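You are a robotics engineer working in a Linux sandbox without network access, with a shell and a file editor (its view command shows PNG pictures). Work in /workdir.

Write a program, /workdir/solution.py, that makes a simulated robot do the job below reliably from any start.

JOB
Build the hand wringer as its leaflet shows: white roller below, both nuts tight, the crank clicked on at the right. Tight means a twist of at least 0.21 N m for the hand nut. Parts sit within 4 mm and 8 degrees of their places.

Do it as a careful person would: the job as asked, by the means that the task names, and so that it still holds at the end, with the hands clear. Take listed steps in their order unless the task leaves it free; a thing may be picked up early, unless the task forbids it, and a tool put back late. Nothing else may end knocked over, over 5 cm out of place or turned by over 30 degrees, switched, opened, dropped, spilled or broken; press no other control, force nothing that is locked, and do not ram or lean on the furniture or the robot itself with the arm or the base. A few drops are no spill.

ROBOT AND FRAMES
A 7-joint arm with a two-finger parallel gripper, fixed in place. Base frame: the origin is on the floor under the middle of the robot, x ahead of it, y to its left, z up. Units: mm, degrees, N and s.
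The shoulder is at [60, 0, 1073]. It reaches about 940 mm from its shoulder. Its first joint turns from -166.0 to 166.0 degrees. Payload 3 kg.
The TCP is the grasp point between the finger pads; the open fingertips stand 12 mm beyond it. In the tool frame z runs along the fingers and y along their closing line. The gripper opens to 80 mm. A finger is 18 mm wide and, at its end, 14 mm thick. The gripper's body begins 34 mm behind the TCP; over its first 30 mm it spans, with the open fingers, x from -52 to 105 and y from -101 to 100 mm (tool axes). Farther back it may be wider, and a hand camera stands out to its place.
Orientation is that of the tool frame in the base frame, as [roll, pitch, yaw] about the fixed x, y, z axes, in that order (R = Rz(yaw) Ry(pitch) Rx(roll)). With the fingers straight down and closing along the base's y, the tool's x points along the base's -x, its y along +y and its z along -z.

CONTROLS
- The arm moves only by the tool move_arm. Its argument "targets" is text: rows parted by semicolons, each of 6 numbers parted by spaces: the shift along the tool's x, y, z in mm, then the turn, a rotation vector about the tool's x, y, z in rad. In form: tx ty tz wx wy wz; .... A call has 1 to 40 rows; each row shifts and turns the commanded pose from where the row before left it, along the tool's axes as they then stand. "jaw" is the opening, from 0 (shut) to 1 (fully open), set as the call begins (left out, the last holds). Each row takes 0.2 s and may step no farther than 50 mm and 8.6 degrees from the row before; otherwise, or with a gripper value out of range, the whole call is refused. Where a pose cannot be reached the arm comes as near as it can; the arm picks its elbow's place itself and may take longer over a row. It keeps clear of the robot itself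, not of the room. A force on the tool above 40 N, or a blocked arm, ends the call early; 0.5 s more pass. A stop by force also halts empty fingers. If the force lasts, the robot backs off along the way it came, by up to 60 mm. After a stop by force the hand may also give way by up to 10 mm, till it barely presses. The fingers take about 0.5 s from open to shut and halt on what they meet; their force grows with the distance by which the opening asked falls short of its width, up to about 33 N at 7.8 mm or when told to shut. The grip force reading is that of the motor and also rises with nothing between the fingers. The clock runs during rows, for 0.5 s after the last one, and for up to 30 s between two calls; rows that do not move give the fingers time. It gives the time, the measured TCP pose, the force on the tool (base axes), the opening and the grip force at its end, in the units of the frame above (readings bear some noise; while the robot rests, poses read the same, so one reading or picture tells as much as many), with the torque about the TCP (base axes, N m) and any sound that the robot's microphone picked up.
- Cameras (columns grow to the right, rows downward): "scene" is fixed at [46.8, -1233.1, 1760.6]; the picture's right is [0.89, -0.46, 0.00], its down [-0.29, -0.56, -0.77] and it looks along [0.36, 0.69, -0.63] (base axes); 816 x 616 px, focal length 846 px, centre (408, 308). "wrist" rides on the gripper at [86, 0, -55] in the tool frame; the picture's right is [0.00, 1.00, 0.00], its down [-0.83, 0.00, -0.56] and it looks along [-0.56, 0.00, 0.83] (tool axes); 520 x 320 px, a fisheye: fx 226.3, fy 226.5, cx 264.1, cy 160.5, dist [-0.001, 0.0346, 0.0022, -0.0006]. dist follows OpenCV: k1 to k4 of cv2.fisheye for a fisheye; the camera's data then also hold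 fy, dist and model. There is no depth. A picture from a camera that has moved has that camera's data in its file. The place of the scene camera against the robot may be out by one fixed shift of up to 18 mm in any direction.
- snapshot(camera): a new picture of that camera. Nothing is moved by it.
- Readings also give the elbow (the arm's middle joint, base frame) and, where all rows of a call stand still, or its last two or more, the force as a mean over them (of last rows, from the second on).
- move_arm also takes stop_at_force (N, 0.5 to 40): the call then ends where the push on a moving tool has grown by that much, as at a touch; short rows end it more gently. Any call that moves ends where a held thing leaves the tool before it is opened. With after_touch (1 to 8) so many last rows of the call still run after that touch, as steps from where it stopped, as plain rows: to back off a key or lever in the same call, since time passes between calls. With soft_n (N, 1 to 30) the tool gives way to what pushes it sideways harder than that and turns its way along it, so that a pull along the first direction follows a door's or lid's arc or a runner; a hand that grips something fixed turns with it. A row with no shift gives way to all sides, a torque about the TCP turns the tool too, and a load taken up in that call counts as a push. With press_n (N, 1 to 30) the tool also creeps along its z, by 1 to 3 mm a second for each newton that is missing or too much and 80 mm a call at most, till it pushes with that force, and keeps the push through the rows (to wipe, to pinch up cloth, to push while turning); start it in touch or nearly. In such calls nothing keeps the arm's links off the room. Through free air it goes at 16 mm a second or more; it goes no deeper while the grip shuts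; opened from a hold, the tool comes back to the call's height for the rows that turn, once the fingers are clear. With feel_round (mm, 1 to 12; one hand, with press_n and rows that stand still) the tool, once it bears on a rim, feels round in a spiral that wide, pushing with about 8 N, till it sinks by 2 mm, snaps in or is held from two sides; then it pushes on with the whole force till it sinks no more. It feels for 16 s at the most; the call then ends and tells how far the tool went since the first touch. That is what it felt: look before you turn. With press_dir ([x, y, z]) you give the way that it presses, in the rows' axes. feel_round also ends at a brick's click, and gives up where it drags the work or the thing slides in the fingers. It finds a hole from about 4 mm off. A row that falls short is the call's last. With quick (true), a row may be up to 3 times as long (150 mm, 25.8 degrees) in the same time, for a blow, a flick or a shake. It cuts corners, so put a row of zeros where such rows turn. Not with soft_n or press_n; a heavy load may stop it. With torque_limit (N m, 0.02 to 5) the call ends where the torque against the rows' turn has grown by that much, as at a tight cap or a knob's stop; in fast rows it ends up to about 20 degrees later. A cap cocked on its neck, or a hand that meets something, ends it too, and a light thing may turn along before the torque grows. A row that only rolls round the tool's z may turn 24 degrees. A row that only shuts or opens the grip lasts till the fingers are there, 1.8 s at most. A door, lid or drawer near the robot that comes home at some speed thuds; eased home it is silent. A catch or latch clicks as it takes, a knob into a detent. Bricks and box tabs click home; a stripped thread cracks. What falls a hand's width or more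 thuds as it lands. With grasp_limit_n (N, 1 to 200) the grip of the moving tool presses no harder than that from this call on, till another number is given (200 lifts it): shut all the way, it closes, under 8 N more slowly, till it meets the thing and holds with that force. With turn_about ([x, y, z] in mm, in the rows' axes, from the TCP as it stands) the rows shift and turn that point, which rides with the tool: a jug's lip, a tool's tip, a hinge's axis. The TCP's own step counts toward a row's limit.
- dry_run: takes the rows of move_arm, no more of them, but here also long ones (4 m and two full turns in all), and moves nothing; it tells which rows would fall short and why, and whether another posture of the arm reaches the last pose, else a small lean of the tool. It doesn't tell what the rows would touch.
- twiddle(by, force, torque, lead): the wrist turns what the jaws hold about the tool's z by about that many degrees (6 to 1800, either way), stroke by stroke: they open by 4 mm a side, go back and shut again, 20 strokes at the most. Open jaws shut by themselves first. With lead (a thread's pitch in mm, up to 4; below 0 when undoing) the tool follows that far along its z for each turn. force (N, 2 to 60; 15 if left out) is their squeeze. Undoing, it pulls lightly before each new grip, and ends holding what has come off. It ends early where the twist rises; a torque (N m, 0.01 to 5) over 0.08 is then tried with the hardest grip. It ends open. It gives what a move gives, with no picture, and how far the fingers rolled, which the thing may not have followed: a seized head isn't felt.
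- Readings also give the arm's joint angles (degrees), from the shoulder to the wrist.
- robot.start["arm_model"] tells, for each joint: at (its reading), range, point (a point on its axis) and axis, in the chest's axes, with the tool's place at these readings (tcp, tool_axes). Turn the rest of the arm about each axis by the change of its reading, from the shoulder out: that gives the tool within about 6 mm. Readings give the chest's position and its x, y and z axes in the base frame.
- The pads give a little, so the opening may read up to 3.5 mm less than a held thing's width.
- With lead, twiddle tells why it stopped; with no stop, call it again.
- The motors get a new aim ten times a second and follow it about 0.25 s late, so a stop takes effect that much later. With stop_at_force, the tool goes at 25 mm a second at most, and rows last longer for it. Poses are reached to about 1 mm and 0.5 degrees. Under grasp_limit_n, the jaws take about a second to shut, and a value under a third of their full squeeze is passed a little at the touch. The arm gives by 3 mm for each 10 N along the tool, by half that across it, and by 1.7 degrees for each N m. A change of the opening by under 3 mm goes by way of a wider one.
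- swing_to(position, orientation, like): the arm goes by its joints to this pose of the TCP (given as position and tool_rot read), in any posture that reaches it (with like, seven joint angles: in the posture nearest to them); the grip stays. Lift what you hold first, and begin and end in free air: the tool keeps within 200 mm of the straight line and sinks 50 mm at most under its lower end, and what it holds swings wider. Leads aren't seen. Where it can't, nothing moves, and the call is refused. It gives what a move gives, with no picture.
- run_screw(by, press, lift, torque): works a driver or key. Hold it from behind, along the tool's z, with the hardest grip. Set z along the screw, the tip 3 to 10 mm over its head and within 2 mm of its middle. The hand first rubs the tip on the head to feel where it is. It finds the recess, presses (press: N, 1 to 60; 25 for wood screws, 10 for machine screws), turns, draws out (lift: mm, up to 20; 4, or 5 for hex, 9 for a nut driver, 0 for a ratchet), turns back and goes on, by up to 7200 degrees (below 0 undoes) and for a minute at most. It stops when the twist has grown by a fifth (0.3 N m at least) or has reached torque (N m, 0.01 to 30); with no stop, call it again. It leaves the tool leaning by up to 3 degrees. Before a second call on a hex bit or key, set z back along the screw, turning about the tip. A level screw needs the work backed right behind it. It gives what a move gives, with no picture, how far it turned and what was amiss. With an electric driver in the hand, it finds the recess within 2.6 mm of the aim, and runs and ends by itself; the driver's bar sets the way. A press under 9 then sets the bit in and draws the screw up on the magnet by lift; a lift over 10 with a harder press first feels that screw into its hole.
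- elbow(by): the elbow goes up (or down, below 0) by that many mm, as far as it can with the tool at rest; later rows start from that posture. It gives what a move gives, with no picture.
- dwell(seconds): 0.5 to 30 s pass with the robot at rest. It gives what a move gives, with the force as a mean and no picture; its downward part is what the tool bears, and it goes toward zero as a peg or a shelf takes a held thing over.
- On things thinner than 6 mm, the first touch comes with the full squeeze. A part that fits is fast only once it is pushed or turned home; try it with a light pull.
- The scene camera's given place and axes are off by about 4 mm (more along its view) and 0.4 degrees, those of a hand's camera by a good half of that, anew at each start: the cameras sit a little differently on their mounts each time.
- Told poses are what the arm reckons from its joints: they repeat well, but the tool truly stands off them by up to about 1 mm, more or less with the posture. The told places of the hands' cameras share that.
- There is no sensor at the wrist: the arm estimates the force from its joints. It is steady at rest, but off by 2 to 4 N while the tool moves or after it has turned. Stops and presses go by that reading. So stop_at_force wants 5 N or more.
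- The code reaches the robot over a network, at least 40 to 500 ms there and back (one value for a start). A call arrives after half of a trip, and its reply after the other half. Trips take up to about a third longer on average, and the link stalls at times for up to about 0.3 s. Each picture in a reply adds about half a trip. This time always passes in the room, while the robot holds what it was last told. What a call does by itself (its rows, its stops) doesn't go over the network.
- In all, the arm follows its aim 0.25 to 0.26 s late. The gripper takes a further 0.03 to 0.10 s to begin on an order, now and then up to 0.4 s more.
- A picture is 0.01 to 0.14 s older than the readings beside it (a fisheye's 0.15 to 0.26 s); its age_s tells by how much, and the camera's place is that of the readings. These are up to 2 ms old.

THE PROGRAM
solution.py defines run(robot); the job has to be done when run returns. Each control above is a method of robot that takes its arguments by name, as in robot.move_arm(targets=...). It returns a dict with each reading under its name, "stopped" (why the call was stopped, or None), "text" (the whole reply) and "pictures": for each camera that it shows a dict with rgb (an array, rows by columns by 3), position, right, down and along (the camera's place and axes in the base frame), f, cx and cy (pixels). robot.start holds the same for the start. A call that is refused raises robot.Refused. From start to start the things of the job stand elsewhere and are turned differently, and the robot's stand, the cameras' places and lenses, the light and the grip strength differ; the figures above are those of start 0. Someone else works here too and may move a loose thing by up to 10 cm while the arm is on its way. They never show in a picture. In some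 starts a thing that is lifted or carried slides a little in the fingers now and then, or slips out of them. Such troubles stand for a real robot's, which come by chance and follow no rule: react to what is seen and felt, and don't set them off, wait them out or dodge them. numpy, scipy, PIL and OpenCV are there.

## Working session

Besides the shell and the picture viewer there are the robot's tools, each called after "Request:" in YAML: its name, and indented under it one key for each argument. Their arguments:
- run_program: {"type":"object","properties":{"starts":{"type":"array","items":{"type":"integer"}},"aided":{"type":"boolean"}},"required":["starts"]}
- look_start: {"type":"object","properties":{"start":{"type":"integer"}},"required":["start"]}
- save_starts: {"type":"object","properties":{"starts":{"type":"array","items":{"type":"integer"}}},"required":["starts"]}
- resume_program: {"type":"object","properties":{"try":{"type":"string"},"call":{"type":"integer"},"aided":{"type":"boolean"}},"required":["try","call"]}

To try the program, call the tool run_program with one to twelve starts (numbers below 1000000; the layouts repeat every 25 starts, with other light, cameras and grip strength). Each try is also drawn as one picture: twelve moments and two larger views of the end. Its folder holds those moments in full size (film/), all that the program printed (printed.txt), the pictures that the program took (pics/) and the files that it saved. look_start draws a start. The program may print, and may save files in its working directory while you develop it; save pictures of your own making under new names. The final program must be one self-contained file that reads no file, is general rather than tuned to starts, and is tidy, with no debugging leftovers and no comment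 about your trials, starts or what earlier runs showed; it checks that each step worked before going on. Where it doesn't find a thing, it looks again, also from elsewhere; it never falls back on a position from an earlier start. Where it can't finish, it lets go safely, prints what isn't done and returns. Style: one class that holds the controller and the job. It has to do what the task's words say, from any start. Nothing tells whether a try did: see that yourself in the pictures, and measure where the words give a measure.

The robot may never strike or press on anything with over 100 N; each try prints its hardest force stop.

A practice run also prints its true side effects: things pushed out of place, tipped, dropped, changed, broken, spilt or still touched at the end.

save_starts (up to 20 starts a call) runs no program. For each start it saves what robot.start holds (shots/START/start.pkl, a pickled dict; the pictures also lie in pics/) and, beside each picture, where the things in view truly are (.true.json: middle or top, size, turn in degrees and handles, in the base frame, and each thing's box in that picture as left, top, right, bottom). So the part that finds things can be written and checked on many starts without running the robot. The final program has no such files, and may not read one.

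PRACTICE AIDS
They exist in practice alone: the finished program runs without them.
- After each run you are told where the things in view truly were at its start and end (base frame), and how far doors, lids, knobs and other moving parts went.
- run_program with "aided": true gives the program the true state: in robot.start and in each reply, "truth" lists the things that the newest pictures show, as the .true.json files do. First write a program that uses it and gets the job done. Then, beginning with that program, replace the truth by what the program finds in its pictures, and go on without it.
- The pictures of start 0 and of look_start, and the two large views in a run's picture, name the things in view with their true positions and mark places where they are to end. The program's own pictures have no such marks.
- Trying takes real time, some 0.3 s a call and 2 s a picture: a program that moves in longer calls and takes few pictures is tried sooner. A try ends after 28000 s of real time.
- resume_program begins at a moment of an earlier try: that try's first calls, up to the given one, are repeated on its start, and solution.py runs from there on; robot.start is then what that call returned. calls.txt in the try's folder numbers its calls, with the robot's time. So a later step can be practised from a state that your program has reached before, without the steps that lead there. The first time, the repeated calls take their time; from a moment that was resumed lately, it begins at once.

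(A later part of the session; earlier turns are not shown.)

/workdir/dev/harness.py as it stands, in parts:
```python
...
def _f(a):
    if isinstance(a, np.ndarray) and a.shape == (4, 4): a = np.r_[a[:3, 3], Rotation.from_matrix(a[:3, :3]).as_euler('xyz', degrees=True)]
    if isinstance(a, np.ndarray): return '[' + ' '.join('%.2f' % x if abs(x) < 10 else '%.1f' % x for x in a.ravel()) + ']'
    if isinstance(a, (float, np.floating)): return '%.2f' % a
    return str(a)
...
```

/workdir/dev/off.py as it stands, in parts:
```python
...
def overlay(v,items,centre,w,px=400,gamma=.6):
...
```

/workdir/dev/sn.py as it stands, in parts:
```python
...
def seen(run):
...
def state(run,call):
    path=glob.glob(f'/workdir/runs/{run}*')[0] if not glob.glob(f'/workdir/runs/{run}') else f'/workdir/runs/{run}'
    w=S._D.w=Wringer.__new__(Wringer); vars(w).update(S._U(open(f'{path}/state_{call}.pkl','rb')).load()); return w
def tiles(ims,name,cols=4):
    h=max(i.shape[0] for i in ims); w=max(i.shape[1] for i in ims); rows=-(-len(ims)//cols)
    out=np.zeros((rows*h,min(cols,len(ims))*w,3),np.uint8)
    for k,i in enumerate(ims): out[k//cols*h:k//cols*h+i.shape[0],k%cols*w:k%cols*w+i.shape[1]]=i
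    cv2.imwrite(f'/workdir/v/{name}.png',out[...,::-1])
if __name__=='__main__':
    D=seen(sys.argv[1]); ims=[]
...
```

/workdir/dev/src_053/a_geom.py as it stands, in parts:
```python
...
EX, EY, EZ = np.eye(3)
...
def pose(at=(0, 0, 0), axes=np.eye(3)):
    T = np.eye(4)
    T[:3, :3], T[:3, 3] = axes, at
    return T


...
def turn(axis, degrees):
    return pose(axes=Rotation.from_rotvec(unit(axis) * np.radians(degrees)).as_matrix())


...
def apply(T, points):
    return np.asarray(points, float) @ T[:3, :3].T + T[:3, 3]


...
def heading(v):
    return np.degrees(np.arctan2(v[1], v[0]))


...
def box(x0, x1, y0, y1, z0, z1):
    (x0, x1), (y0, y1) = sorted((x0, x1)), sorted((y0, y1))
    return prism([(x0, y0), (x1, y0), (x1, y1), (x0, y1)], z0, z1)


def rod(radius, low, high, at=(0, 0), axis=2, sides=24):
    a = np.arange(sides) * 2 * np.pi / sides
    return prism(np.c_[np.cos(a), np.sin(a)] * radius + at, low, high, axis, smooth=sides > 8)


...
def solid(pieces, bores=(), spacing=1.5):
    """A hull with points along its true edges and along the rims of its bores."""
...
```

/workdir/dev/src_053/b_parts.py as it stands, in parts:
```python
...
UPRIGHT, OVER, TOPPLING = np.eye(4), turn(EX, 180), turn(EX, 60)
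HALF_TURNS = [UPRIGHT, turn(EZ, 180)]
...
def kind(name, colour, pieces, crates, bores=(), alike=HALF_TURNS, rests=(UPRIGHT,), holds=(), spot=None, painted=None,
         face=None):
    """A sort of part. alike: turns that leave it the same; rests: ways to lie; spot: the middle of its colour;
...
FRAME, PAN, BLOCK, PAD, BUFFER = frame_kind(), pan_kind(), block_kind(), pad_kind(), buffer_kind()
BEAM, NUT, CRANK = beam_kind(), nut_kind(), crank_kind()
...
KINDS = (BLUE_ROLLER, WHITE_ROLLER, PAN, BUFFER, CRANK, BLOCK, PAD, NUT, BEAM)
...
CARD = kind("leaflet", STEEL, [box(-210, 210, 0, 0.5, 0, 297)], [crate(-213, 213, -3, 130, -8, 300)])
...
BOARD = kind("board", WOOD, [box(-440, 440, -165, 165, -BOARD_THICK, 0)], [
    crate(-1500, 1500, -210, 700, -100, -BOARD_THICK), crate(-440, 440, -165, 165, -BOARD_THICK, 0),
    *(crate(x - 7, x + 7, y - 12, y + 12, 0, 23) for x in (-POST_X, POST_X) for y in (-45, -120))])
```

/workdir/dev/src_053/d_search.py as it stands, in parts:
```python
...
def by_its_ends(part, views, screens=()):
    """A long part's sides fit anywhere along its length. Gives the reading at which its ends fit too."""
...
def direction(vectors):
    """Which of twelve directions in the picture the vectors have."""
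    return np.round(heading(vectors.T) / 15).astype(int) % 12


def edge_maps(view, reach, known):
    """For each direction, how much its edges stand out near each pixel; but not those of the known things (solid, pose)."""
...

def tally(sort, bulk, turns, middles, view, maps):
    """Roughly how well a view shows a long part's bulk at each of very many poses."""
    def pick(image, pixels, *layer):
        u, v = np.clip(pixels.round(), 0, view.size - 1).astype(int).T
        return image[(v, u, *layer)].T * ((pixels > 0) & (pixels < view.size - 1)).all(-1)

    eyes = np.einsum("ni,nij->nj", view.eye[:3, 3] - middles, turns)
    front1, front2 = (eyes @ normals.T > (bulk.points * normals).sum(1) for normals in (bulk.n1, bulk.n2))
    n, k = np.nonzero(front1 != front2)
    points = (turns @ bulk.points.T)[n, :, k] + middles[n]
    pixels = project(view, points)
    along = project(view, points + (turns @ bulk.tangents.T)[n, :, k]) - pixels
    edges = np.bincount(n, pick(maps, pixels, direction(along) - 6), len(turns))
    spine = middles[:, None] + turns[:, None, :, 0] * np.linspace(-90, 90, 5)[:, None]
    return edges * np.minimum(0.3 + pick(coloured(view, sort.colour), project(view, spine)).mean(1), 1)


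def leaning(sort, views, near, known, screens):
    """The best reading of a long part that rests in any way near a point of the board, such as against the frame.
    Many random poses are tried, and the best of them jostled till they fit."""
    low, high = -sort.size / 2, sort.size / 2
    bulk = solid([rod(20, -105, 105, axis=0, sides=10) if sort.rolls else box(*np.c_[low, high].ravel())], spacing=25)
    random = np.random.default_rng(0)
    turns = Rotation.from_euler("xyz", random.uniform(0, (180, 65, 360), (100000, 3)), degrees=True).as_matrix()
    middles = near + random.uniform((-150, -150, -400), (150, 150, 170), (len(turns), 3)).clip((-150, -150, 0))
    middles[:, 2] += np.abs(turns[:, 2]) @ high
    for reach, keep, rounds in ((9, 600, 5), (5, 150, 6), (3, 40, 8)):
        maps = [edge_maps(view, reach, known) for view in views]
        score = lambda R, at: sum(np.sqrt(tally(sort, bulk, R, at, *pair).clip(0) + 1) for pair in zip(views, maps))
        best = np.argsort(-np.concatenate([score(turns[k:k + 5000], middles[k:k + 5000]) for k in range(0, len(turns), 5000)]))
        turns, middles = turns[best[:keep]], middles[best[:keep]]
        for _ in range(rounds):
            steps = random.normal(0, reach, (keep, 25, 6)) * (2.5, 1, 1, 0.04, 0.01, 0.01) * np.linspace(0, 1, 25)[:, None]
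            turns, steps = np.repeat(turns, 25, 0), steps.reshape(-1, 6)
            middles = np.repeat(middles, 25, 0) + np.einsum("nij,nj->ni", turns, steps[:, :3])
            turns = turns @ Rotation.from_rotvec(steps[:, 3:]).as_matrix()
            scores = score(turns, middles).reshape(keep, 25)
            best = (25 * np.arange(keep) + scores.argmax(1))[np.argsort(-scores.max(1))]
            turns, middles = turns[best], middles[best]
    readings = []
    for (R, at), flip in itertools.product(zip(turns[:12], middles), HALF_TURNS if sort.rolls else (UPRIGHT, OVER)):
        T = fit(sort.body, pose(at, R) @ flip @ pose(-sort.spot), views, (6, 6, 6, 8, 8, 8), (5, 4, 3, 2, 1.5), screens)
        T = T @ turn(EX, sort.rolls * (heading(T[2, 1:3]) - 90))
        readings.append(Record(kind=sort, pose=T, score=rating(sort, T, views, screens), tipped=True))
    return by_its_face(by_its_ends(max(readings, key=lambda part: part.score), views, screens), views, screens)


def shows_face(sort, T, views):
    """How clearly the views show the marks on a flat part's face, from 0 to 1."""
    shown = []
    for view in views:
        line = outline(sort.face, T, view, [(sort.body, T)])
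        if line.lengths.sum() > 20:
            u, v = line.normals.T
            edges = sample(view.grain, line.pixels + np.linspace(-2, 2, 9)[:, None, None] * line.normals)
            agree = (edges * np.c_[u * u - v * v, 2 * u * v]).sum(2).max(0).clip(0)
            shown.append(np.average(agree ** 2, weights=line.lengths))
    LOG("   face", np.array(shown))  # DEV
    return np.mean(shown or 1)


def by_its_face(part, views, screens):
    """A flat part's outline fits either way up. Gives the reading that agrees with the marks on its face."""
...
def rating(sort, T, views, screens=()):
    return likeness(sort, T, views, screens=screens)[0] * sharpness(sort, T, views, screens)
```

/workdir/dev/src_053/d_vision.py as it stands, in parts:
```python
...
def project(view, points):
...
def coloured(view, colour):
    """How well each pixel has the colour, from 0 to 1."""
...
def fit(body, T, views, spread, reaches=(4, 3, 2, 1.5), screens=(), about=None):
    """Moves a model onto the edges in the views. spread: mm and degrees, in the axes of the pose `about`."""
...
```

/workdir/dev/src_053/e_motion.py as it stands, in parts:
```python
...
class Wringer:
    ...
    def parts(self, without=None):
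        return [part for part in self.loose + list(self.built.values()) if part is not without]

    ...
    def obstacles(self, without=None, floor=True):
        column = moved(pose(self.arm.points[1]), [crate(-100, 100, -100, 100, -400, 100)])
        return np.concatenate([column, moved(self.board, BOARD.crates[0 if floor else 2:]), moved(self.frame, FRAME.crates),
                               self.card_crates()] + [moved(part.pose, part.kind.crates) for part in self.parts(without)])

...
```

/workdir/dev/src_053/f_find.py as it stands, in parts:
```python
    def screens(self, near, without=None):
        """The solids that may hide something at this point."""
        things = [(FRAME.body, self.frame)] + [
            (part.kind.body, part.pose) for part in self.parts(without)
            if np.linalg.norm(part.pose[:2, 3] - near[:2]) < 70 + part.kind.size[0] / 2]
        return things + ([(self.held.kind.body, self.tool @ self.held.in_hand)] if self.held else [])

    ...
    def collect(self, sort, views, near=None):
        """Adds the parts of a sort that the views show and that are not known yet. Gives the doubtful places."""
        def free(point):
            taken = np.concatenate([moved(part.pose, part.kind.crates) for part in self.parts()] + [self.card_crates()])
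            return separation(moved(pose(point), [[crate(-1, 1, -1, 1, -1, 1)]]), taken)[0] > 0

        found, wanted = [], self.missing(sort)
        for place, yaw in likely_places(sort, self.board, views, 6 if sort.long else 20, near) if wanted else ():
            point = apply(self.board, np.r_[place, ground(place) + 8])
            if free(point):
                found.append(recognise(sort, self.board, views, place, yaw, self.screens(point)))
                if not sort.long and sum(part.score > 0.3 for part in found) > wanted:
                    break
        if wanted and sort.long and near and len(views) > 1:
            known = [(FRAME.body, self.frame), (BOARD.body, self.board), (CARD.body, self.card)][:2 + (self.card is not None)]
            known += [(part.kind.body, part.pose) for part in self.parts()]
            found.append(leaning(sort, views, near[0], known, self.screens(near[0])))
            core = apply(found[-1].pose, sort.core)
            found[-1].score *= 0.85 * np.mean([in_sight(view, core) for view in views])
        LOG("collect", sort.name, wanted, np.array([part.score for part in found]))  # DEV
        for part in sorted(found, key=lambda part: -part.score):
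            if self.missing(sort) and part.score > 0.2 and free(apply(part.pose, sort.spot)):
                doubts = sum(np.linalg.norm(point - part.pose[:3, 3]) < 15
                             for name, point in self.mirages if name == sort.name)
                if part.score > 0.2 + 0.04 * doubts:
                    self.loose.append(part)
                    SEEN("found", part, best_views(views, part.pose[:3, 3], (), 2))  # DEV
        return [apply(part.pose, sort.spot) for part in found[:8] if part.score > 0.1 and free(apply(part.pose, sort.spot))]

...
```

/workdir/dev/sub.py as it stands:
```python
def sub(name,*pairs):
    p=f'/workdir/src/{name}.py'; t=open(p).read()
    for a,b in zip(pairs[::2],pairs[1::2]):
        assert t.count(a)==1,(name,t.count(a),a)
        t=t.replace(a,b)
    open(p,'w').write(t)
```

View /workdir/v/sn.png

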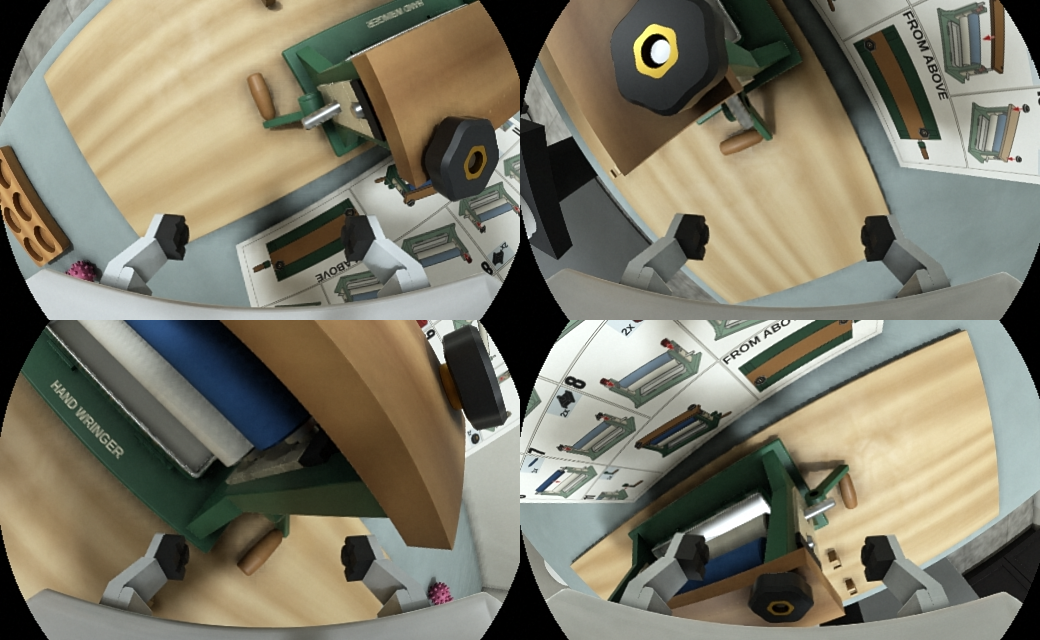

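```bash
cd /workdir; sed -n 85,161p src/a_geom.py; cat dev/harness.py | head -90; cd dev; python -c "
from sn import *
for k in KINDS: print(k.name,len(k.sketch.points),len(k.body.points),k.size,len(k.core))"
```

```text
def prism(outline, low, high, axis=2, smooth=False):
    """A convex outline (counter-clockwise) drawn out along an axis."""
    outline = np.asarray(outline, float)
    order = np.argsort([(axis + 1) % 3, (axis + 2) % 3, axis])
    lift = lambda flat, level: np.c_[flat, np.full(len(flat), level)][:, order]
    foot, top, along = lift(outline, low), lift(outline, high), np.eye(3)[axis]
    side = unit(np.cross(np.roll(foot, -1, 0) - foot, along))
    edges = []
    for i in range(len(outline)):
        j = (i + 1) % len(outline)
        edges += [(foot[i], foot[j], side[i], -along, False), (top[i], top[j], side[i], along, False),
                  (foot[j], top[j], side[i], side[j], smooth)]
    return Record(corners=np.r_[foot, top], edges=edges, normals=np.r_[side, [-along, along]],
                  levels=np.r_[(side * foot).sum(1), -low, high])


def box(x0, x1, y0, y1, z0, z1):
    (x0, x1), (y0, y1) = sorted((x0, x1)), sorted((y0, y1))
    return prism([(x0, y0), (x1, y0), (x1, y1), (x0, y1)], z0, z1)


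def rod(radius, low, high, at=(0, 0), axis=2, sides=24):
    a = np.arange(sides) * 2 * np.pi / sides
    return prism(np.c_[np.cos(a), np.sin(a)] * radius + at, low, high, axis, smooth=sides > 8)


def barrel(profile, at=(0, 0), sides=16):
    """A convex, rounded piece turned about z. profile: pairs of radius and height."""
    shape = ConvexHull(np.concatenate([rod(radius, z, z + 1, at, sides=sides).corners[:sides] for radius, z in profile]))
    normals, planes = shape.equations[:, :3], np.unique(shape.equations.round(6), axis=0)
    edges = [(*shape.points[np.intersect1d(*shape.simplices[[i, j]])], normals[i], normals[j], True)
             for i, others in enumerate(shape.neighbors) for j in others if i < j and normals[i] @ normals[j] < 0.99999]
    return Record(corners=shape.points, edges=edges, normals=planes[:, :3], levels=-planes[:, 3])


def hull(pieces):
    """A union of convex pieces."""
    return Record(pieces=pieces, normals=np.concatenate([p.normals for p in pieces]),
                  levels=np.concatenate([p.levels for p in pieces]),
                  first=np.cumsum([0] + [len(p.levels) for p in pieces[:-1]]),
                  corners=np.concatenate([p.corners for p in pieces]))


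def solid(pieces, bores=(), spacing=1.5):
    """A hull with points along its true edges and along the rims of its bores."""
    body, rows = hull(pieces), []
    for is_rim, group in enumerate((pieces, bores)):
        for a, b, n1, n2, smooth in (edge for piece in group for edge in piece.edges):
            if is_rim and smooth:
                continue
            length = np.linalg.norm(b - a)
            count = max(1, round(length / spacing))
            traits = np.r_[(b - a) / length, n2 if is_rim else n1, n2, smooth, is_rim, length / count]
            rows.append(np.c_[a + np.outer(np.arange(count) + 0.5, b - a) / count, np.tile(traits, (count, 1))])
    rows = np.concatenate(rows)
    at, n1, n2 = rows[:, :3], rows[:, 6:9], rows[:, 9:12]
    across = unit(n1 - n2)
    covered = [inside(body, at + 0.1 * d) for d in (across, -across, unit(n1 + n2))]
    flush = (covered[0] != covered[1]) & ~covered[2]
    rows = rows[~(flush | (covered[0] & covered[1])) | (rows[:, 13] > 0)]
    body.points, body.tangents, body.n1, body.n2 = (rows[:, k:k + 3] for k in (0, 3, 6, 9))
    body.smooth, body.rim, body.lengths = rows[:, 12] > 0, rows[:, 13] > 0, rows[:, 14]
    return body


def inside(body, points):
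    return (np.maximum.reduceat(points @ body.normals.T - body.levels, body.first, 1) < 0).any(1)


def blocked(body, eye, points, reach):
    """Which rays from the eye to the points meet the body within reach (1 is at the point)."""
    rate = ((points - eye) @ body.normals.T).astype(np.float32)
    rate[np.abs(rate) < 1e-6] = 1e-6
    t = (body.levels - body.normals @ eye).astype(np.float32) / rate
    enter = np.maximum.reduceat(np.where(rate < 0, t, 0), body.first, 1)
    leave = np.minimum.reduceat(np.where(rate > 0, t, np.inf), body.first, 1)
    return (enter < np.minimum(leave, np.reshape(reach, (-1, 1)))).any(1)
import pickle, os, io, json, traceback
np.set_printoptions(suppress=True, linewidth=220, precision=2)
_D = Record(log=None, pics=[], seen=[], calls=0, w=None, truth=None, t0=time.process_time())
_KINDS = {k.name: k for k in (FRAME, PAN, BLOCK, PAD, BUFFER, BEAM, NUT, CRANK, WHITE_ROLLER, BLUE_ROLLER, BOARD)}
def _f(a):
    if isinstance(a, np.ndarray) and a.shape == (4, 4): a = np.r_[a[:3, 3], Rotation.from_matrix(a[:3, :3]).as_euler('xyz', degrees=True)]
    if isinstance(a, np.ndarray): return '[' + ' '.join('%.2f' % x if abs(x) < 10 else '%.1f' % x for x in a.ravel()) + ']'
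    if isinstance(a, (float, np.floating)): return '%.2f' % a
    return str(a)
def LOG(*a):
    _D.log.write(' '.join(_f(x) for x in a) + '\n'); _D.log.flush()
def KEEP(picture, view):
    _D.pics.append(dict(pic=picture, tool=view.tool, width=view.width, call=_D.calls)); return len(_D.pics) - 1
def SEEN(what, part, views, T=None):
    T = part.pose if T is None else T
    _D.seen.append((what, part.kind.name, T, [getattr(v, 'index', -1) for v in views]))
    LOG(' #%d' % (len(_D.seen) - 1), what, part.kind.name, inv(_D.w.frame) @ T, 'score', getattr(part, 'score', 0), 'pics', _D.seen[-1][3])
def TRUTH(*names):
    for t in _D.truth or ():
        p = apply(inv(_D.w.frame), t['centre'])
        if any(n in t['name'] for n in names) and abs(p[0]) < 220 and abs(p[1]) < 70: LOG('  truth', t['name'], p, t['tilt'], t['yaw'], t['foot_top_z'])
def OFF(sort, T, axes):
    name = {'white roller': 'drive roller', 'blue roller': 'top roller'}.get(sort.name, sort.name); m = apply(T, sort.middle)
    c = [np.array(t['centre']) - m for t in _D.truth or () if t['name'] == name]
    return min(c, key=np.linalg.norm) @ axes[:3, :3] if c else None
class _Robot:
    def __init__(s, r): s.r, s.start, s.Refused = r, r.start, r.Refused
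    def __getattr__(s, n):
        def call(**k):
            try: r = getattr(s.r, n)(**k)
            except s.Refused as e:
                LOG('   c%d' % _D.calls, n, 'REFUSED', e); raise
            _D.calls += 1
            if n == 'snapshot': _D.truth = r.get('truth')
            if 'position' in r:
                F = _D.w.frame if _D.w is not None and _D.w.frame is not None else np.eye(4)
                extra = {a: b for a, b in r.items() if a not in ('position', 'tool_rot', 'contact_force', 'ft_torque', 'width', 'grip_force', 'joint angles', 'elbow', 'chest position', 'chest axes', 'time_s', 'text', 'truth', 'pictures', "joints allow a turn about the tool's z of") and b}
                known = tuple(r) + ('Moved', 'Done')
                text = ' / '.join(l for l in r['text'].splitlines() if l.strip() and not l.startswith(known))
                LOG('   c%d' % _D.calls, 't%.0f' % r['time_s'], n[:5], ' '.join('%s=%s' % (a, _f(b)) for a, b in k.items() if a not in ('targets', 'position', 'orientation', 'like')), apply(inv(F), r['position']), 'F', np.array(r['contact_force']) @ F[:3, :3], 'w', r['width'], *(('g', r['grip_force']) if k.get('jaw') == 0 else ()), extra or '', text)
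            return r
        return call
class _P(pickle.Pickler):
    def persistent_id(s, o): return o.name if isinstance(o, Record) and hasattr(o, 'sketch') else None
class _U(pickle.Unpickler):
    def persistent_load(s, n): return _KINDS[n]
def MARK(name):
    LOG('== MARK', name, 'call', _D.calls, 'cpu %.0f' % (time.process_time() - _D.t0))
    with open('state_%d.pkl' % _D.calls, 'wb') as f: _P(f).dump({k: v for k, v in vars(_D.w).items() if k not in ('robot', 'reply')})
def run(robot):
    _D.log = open('log.txt', 'w'); robot = _Robot(robot)
    try:
        if robot.start.get('time_s', 1) > 0:
            path = open('/workdir/resume.txt').read().strip()
            w = _D.w = Wringer.__new__(Wringer); w.card = None; w.hints = {}; w.mirages = []; w.failed_grips = []; w.drags = []; vars(w).update(_U(open(path, 'rb')).load()); w.robot = robot; w.resumed = True; w.clicked = False
            _D.calls = int(path.split('_')[-1][:-4]); w.reply = dict(stopped=None, text='')
        else: w = _D.w = Wringer(robot)
        (globals().get('EXPERIMENT') or Wringer.work)(w)
    except Exception:
        LOG(traceback.format_exc()); print('CRASH', traceback.format_exc()[-300:])
    finally:
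        pickle.dump(dict(pics=_D.pics, seen=_D.seen, mount=_D.w.mount, frame=_D.w.frame, board=_D.w.board, wood=_D.w.wood), open('seen.pkl', 'wb'))
blue roller 1048 3104 [284.  40.  40.] 60
white roller 1080 3248 [310.  40.  40.] 60
drain pan 216 714 [199.4  55.2  18.8] 60
buffer 216 672 [22. 22. 20.] 60
crank 490 1497 [76.4 22.  58. ] 60
bearing block 260 916 [25.  36.  40.5] 60
pressure pad 192 652 [25.  36.  25.5] 60
hand nut 170 600 [33.4  28.93 17.  ] 60
top beam 204 548 [290.  58.  14.] 60
```

```bash
cd /workdir; for d in runs/*; do n=$(grep -c '^DROP' $d/log.txt 2>/dev/null); [ "${n:-0}" -gt 0 ] && echo -n "$(basename $d):$n "; done; echo; du -sh runs; df -h . | tail -1
```

```text
035_start402:13 035_start404:3 035_start405:1 035_start410:5 035_start415:1 035_start418:6 035_start420:6 035_start423:6 054_start502:10 054_start504:15 054_start505:14 054_start510:9 054_start515:2 054_start518:3 054_start520:1 054_start523:11 
8.3G	runs
/dev/vda        252G  9.9G   72G  13% /
```

```bash
cd /workdir/dev; cat > ask.py <<'E'
from sn import *
import time
def pick(view, image, pixels, *layer):
    u, v = np.clip(pixels.round(), 0, view.size - 1).astype(int).T
    return image[(v, u, *layer)].T * ((pixels > 0) & (pixels < view.size - 1)).all(-1)
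def tally2(sort, bulk, turns, middles, view, maps):
    eyes = np.einsum("ni,nij->nj", view.eye[:3, 3] - middles, turns)
    front1, front2 = (eyes @ normals.T > (bulk.points * normals).sum(1) for normals in (bulk.n1, bulk.n2))
    n, k = np.nonzero(front1 != front2)
    points = np.einsum("nij,nj->ni", turns[n], bulk.points[k]) + middles[n]
    pixels = project(view, points)
    along = project(view, points + np.einsum("nij,nj->ni", turns[n], bulk.tangents[k])) - pixels
    edges = np.bincount(n, pick(view, maps, pixels, direction(along) - 6)*bulk.lengths[k], len(turns))/np.sqrt(np.bincount(n,bulk.lengths[k],len(turns)))
    spine = middles[:, None] + (turns @ (sort.core[:8]-sort.middle).T).transpose(0,2,1)
    return edges * np.minimum(0.3 + pick(view, coloured(view, sort.colour), project(view, spine)).mean(1), 1)
def askew(sort, views, near, known, screens, P=dict(n=60000,power=3,stages=((7, 400, 4), (5, 120, 5), (3, 40, 6)),top=16)):
    bulk = solid(sort.body.pieces, spacing=9); bulk.points = bulk.points - sort.middle
    random = np.random.default_rng(0)
    points = near + random.uniform((-150, -150, 0), (150, 150, 200), (300000, 3))
    odds = 1/(1+(points[:,2]-near[2])/40)
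    for view in views:
        busy = edge_maps(view, 3, known).max(2)
        blur = lambda im: cv2.GaussianBlur(im,(0,0),8)
        odds *= pick(view, blur(busy)*(0.1+blur(coloured(view, sort.colour))), project(view, points))**P['power']
    middles = points[random.choice(len(points), P['n'], p=odds/odds.sum())]+random.normal(0,2,(P['n'],3))
    turns = Rotation.random(len(middles), random).as_matrix()
    for reach, keep, rounds in P['stages']:
        maps = [edge_maps(view, reach, known) for view in views]
        score = lambda R, at: sum(np.sqrt(tally2(sort, bulk, R, at, *pair).clip(0) + 1) for pair in zip(views, maps))
        best = np.argsort(-np.concatenate([score(turns[k:k + 5000], middles[k:k + 5000]) for k in range(0, len(turns), 5000)]))
        turns, middles = turns[best[:keep]], middles[best[:keep]]
        for _ in range(rounds):
            steps = random.normal(0, reach, (keep, 25, 6)) * np.repeat([0.6,1.5/sort.size.max()],3) * np.linspace(0, 1, 25)[:, None]
            turns, steps = np.repeat(turns, 25, 0), steps.reshape(-1, 6)
            middles = np.repeat(middles, 25, 0) + np.einsum("nij,nj->ni", turns, steps[:, :3])
            turns = turns @ Rotation.from_rotvec(steps[:, 3:]).as_matrix()
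            scores = score(turns, middles).reshape(keep, 25)
            best = (25 * np.arange(keep) + scores.argmax(1))[np.argsort(-scores.max(1))]
            turns, middles = turns[best], middles[best]
    readings = []
    for R, at in zip(turns[:P['top']], middles):
        T = fit(sort.body, pose(at, R) @ pose(-sort.middle), views, (6, 6, 6, 12, 12, 12), (4, 3, 2, 1.5), screens)
        readings.append(Record(kind=sort, pose=T, score=rating(sort, T, views, screens), tipped=True))
    return sorted(readings,key=lambda p:-p.score)
def known_of(w,without=None):
    known = [(FRAME.body, w.frame), (BOARD.body, w.board), (CARD.body, w.card)][:2 + (w.card is not None)]
    return known+[(p.kind.body, p.pose) for p in w.parts() if without is None or np.linalg.norm(p.pose[:3,3]-without)>12]
if __name__=='__main__':
    ims=[]
    for run,call,sort,pics in (('054_start510',662,NUT,(132,133)),('054_start523',985,CRANK,(169,170)),('054_start515',107,BLOCK,(28,29)),('054_start518',293,BLOCK,(61,62))):
        D=seen(run); w=state(run,call); views=[D.view(i) for i in pics]; w.held=None
        near=np.r_[w.hints[sort.name][-1][0][:2],w.board[2,3]]
        t=time.time(); r=askew(sort,views,near,known_of(w),w.screens(near))
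        print(run,'%.1fs'%(time.time()-t),S._f(inv(w.frame)@r[0].pose),S._f(np.array([p.score for p in r])))
        for v in views: ims.append(overlay(v,[(sort.body,r[0].pose)],apply(r[0].pose,sort.middle),sort.size.max()*1.25+55,300))
    tiles(ims,'sn',4)
E
export OMP_NUM_THREADS=1 OPENBLAS_NUM_THREADS=1; python ask.py
```

```text
054_start510 6.7s [265.2 -115.9 23.9 159.3 -36.5 83.0] [0.30 0.30 0.30 0.30 0.29 0.29 0.29 0.29 0.29 0.29 0.28 0.28 0.28 0.27 0.27 0.25]
054_start523 13.5s [258.7 154.1 35.3 148.7 -22.8 -162.7] [0.21 0.19 0.19 0.19 0.18 0.17 0.17 0.17 0.16 0.15 0.15 0.14 0.13 0.13 0.13 0.11]
054_start515 13.2s [-23.1 -104.7 20.9 129.1 -29.3 -83.2] [0.18 0.18 0.18 0.18 0.16 0.16 0.16 0.16 0.15 0.15 0.15 0.14 0.13 0.12 0.12 0.12]
054_start518 9.0s [-130.0 0.71 146.9 21.4 6.09 165.1] [0.31 0.20 0.17 0.13 0.09 0.07 0.07 0.07 0.07 0.06 0.06 0.05 0.05 0.03 0.03 0.00]
```

View /workdir/v/sn.png

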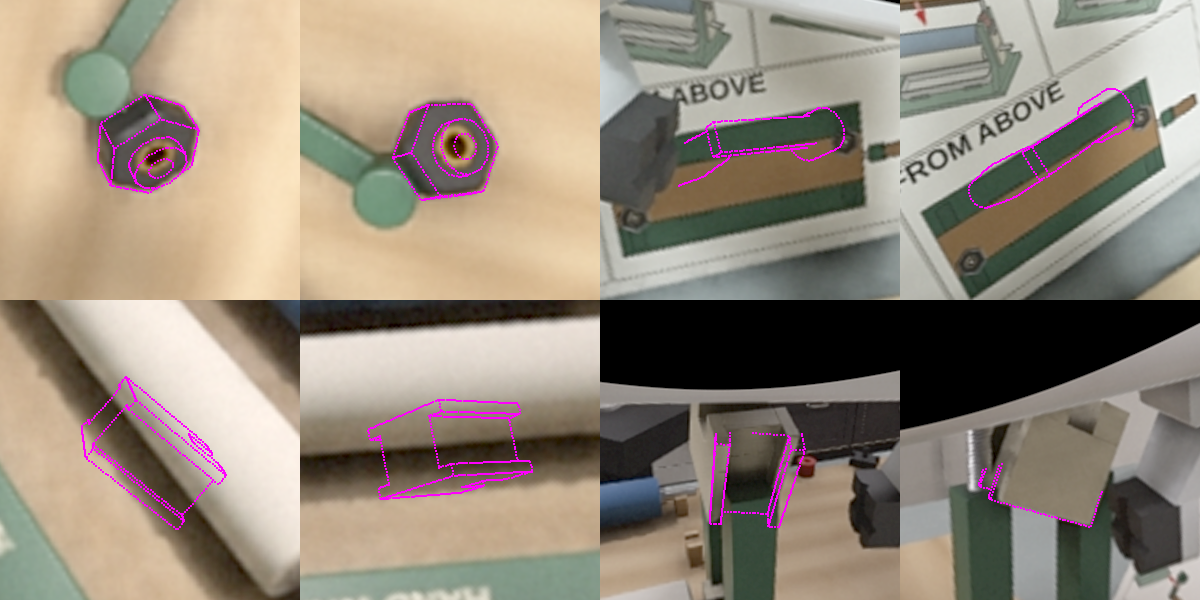

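```bash
cd /workdir; ./lh 054_start520 . 170 | grep -v POSTURE | awk '/DROP/{f=1} f' | grep -E 'DROP|TROUBLE|#|plan|drag|stopped' | head -40; echo; ./lh 054_start502 'pan' 170 | head -20
```

```text
DROP drain pan [-0.33 -85.2 213.9 0.10 -0.07 -180.0]
TROUBLE TEST drain pan
 #17 found drain pan [0.01 -86.0 16.8 -120.5 0.17 0.09] score 0.38 pics [15, 14]
 #18 kept drain pan [-0.41 -87.5 19.8 -125.7 0.04 0.01] score 0.43 pics [16, 17]
plan 208.71 grip [-0.01 -29.6 9.40 90.0 0.00 180.0] skew [0.00 0.00 0.00] open 26.80 direct False change 0.99 5.28
 #19 kept drain pan [-0.40 -87.5 19.9 -125.8 0.02 0.00] score 0.38 pics [16, 17, 18]
plan 216.04 grip [-0.00 -30.2 9.04 90.0 0.00 -180.0] skew [-8.00 0.00 0.00] open 36.80 direct False change 0.06 0.07
TROUBLE the fingers did not close square on the drain pan
 #20 found drain pan [3.55 -99.3 -13.2 -176.9 0.31 0.38] score 0.63 pics [20, 19]
 #21 gone white roller [1.83 -130.3 19.2 0.00 -0.02 -0.07] score 0.10 pics [21]
 #22 found white roller [-0.27 -167.2 17.7 -0.00 -0.01 -0.01] score 0.61 pics [21]
 #23 shifted drain pan [2.36 -96.2 -17.2 -179.2 0.61 0.23] score 0.52 pics [21]
 #24 kept drain pan [0.70 -97.1 -13.2 175.6 0.54 0.23] score 0.40 pics [21, 22]
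 #25 fresh drain pan [1.26 -99.4 14.6 -180.0 -0.01 0.09] score 0.51 pics [21, 22]
plan None
TROUBLE the drain pan cannot be got at where it lies
 #26 kept drain pan [-0.40 -101.3 -1.03 -1.13 0.49 0.20] score 0.54 pics [23, 24]
plan None
TROUBLE the drain pan cannot be got at where it lies
 #27 kept drain pan [-0.26 -101.5 -0.80 -1.67 0.53 0.17] score 0.54 pics [25, 26]
plan None
TROUBLE the drain pan cannot be got at where it lies
 #28 kept drain pan [-0.34 -101.4 -1.00 -1.45 0.46 0.17] score 0.55 pics [27, 28]
plan None
TROUBLE the drain pan cannot be got at where it lies

collect drain pan 1 [0.39 0.10 0.06 0.10]
 #2 found drain pan [-382.8 39.2 -2.87 -0.04 -0.01 176.7] score 0.39 pics [10, 9]
== MARK drain pan call 38 cpu 90
 #15 kept drain pan [-382.5 37.5 -2.17 -0.05 0.13 176.7] score 0.47 pics [11, 12]
 #16 held drain pan [-383.2 37.5 45.2 -0.26 -0.26 176.6] score 0.39 pics [13]
DROP drain pan [0.11 0.20 150.7 -0.18 -0.11 179.8]
 #18 built drain pan [-0.24 0.27 12.0 -0.05 -0.15 0.12] score 0.40 pics [14]
  truth drain pan [2.04 -0.44 25.7] 2 -45.00 [756.0, 782.0]
```

```bash
cd /workdir; python - <<'E'
import sys; sys.path.insert(0,'/workdir/dev')
from sub import sub
s=open('src/d_search.py').read()
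a=s.index('def tally('); b=s.index('def shows_face(')
new='''def pick(view, image, pixels, *layer):
    u, v = np.clip(pixels.round(), 0, view.size - 1).astype(int).T
    return image[(v, u, *layer)].T * ((pixels > 0) & (pixels < view.size - 1)).all(-1)


def tally(sort, bulk, turns, middles, view, maps):
    """Roughly how well a view shows a part's bulk at each of very many poses."""
    eyes = np.einsum("ni,nij->nj", view.eye[:3, 3] - middles, turns) + sort.middle
    front1, front2 = (eyes @ normals.T > (bulk.points * normals).sum(1) for normals in (bulk.n1, bulk.n2))
    n, k = np.nonzero(front1 != front2)
    points = np.einsum("nij,nj->ni", turns[n], bulk.points[k] - sort.middle) + middles[n]
    pixels = project(view, points)
    along = project(view, points + np.einsum("nij,nj->ni", turns[n], bulk.tangents[k])) - pixels
    edges, length = (np.bincount(n, bulk.lengths[k] * worth, len(turns))
                     for worth in (pick(view, maps, pixels, direction(along) - 6), 1))
    core = middles[:, None] + np.einsum("nij,kj->nki", turns, sort.core[:8] - sort.middle)
    colour = pick(view, coloured(view, sort.colour), project(view, core)).mean(1)
    return edges / np.sqrt(length) * np.minimum(0.3 + colour, 1)


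def suspects(sort, views, near, known, crates, random, count):
    """Random points round a place, drawn where all views show the sort's colour and edges that nothing accounts for."""
    points = near + random.uniform((-170, -170, 0), (170, 170, 200), (400000, 3))
    odds = 1 / (40 + points[:, 2] - near[2])
    for view in views:
        busy, colour = (cv2.GaussianBlur(image, (0, 0), 8)
                        for image in (edge_maps(view, 3, known).max(2), coloured(view, sort.colour)))
        odds *= pick(view, busy * (0.1 + colour), project(view, points)) ** 3 + 1e-12
    for box_ in crates:
        odds *= (np.abs((points - box_[:, 3]) @ box_[:, :3]) > box_[:, 4] + 5).any(1)
    return random.choice(points, count, p=odds / odds.sum()) + random.normal(0, 2, (count, 3))


def leaning(sort, views, near, known, crates, screens):
    """The best reading of a part that rests in any way near a point of the board, such as on or against the frame.
    Many random poses are tried, and the best of them jostled till they fit."""
    random = np.random.default_rng(0)
    if sort.long:
        ends = np.c_[sort.middle - sort.size / 2, sort.middle + sort.size / 2]
        bulk = solid([rod(20, -105, 105, axis=0, sides=10) if sort.rolls else box(*ends.ravel())], spacing=25)
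        turns = Rotation.from_euler("xyz", random.uniform(0, (180, 65, 360), (100000, 3)), degrees=True).as_matrix()
        middles = near + random.uniform((-150, -150, -400), (150, 150, 170), (len(turns), 3)).clip((-150, -150, 0))
        middles[:, 2] += np.abs(turns[:, 2]) @ sort.size / 2
        strides = (2.5, 1, 1, 0.04, 0.01, 0.01)
    else:
        bulk, turns = solid(sort.body.pieces, spacing=9), Rotation.random(60000, random).as_matrix()
        middles = suspects(sort, views, near, known, crates, random, len(turns))
        strides = np.repeat([0.6, 1.5 / sort.size.max()], 3)
    for reach, keep, rounds in ((9 if sort.long else 7, 600, 5), (5, 150, 6), (3, 40, 8)):
        maps = [edge_maps(view, reach, known) for view in views]
        score = lambda R, at: sum(np.sqrt(tally(sort, bulk, R, at, *pair).clip(0) + 1) for pair in zip(views, maps))
        best = np.argsort(-np.concatenate([score(turns[k:k + 5000], middles[k:k + 5000]) for k in range(0, len(turns), 5000)]))
        turns, middles = turns[best[:keep]], middles[best[:keep]]
        for _ in range(rounds):
            steps = random.normal(0, reach, (keep, 25, 6)) * strides * np.linspace(0, 1, 25)[:, None]
            turns, steps = np.repeat(turns, 25, 0), steps.reshape(-1, 6)
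            middles = np.repeat(middles, 25, 0) + np.einsum("nij,nj->ni", turns, steps[:, :3])
            turns = turns @ Rotation.from_rotvec(steps[:, 3:]).as_matrix()
            scores = score(turns, middles).reshape(keep, 25)
            best = (25 * np.arange(keep) + scores.argmax(1))[np.argsort(-scores.max(1))]
            turns, middles = turns[best], middles[best]
    readings, spread = [], (6, 6, 6) + (8 if sort.long else 12,) * 3
    for (R, at), flip in itertools.product(zip(turns[:14], middles), HALF_TURNS if sort.rolls else (UPRIGHT, OVER)):
        pivot = sort.spot if sort.long else sort.middle
        T = pose(at, R) @ pose(pivot - sort.middle) @ flip @ pose(-pivot)
        T = fit(sort.body, T, views, spread, (5, 4, 3, 2, 1.5), screens)
        T = T @ turn(EX, sort.rolls * (heading(T[2, 1:3]) - 90))
        readings.append(Record(kind=sort, pose=T, score=rating(sort, T, views, screens), tipped=True))
    return by_its_face(by_its_ends(max(readings, key=lambda part: part.score), views, screens), views, screens)


'''
open('src/d_search.py','w').write(s[:a]+new+s[b:])
sub('f_find','found.append(leaning(sort, views, near[0], known, self.screens(near[0])))','found.append(leaning(sort, views, near[0], known, self.obstacles(), self.screens(near[0])))')
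E
python build.py dev/harness.py; sed -n 76,116p src/c_arm.py; cd dev; ls *.py | tr '\n' ' '; grep -l leaning *.py
```

```text
def crate(x0, x1, y0, y1, z0, z1):
    """A box as 3 x 5 numbers: its axes, its middle and its half sizes."""
    low, high = np.array([x0, y0, z0], float), np.array([x1, y1, z1], float)
    return np.c_[np.eye(3), (low + high) / 2, np.abs(high - low) / 2]


def moved(T, crates):
    """Crates carried along by one pose or by each of several."""
    T, crates = np.asarray(T)[..., None, :, :], np.asarray(crates)
    out = T[..., :3, :3] @ crates
    out[..., 3] += T[..., :3, 3]
    out[..., 4] = crates[..., 4]
    return out


def round_crates(radius, low, high, at=(0, 0)):
    """Three crates that make up a six-sided bar along z."""
    bar = [crate(-radius * 0.577, radius * 0.577, -radius, radius, low, high)]
    return [moved(shift(*at) @ turn(EZ, a), bar)[0] for a in (0, 60, 120)]


def separation(movers, fixed, most=30.0):
    """For each set of moving crates, the least distance to the fixed ones (by separating axes)."""
    result = np.full(len(movers), float(most))
    local = np.einsum("nkmi,mij->nkmj", movers[:, :, None, :, 3] - fixed[:, :, 3], fixed[:, :, :3])
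    apart = np.linalg.norm(np.maximum(np.abs(local) - fixed[:, :, 4], 0), axis=-1)
    n, k, m = np.nonzero(apart < np.linalg.norm(movers[..., 4], axis=-1)[..., None] + most)
    a, b = movers[n, k], fixed[m]
    for by_edges in (False, True):
        A, B = a[:, :, :3].transpose(0, 2, 1), b[:, :, :3].transpose(0, 2, 1)
        axes = np.cross(A[:, :, None], B[:, None]).reshape(-1, 9, 3) if by_edges else np.concatenate([A, B], 1)
        axes = unit(axes + 1e-9)
        spans = np.abs(axes @ a[:, :, :3]) @ a[:, :, 4:] + np.abs(axes @ b[:, :, :3]) @ b[:, :, 4:]
        widest = (np.abs(axes @ (a - b)[:, :, 3:4]) - spans)[..., 0].max(1)
        best = np.maximum(widest, best) if by_edges else widest
        close = best < most
        a, b, n, best = a[close], b[close], n[close], best[close]
    np.minimum.at(result, n, best)
    return result


ask.py base.py cam.py col.py crank_data.py crank_test.py drop.py e1.py e2.py e3.py f1.py f2.py f3.py f4.py f5.py f6.py final_022.py final_034.py fitdev.py g1.py g2.py g3.py g4.py g5.py g6.py g7.py g8.py gapcases.py hand.py harness.py k1.py off.py one.py p1.py p2.py p3.py probe.py q.py q2.py rp.py s1.py s2.py slips.py sn.py sub.py t1.py t2.py t3.py t4.py t5.py t6.py t7.py t8.py tile.py tl.py x1.py x2.py x3.py 
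```

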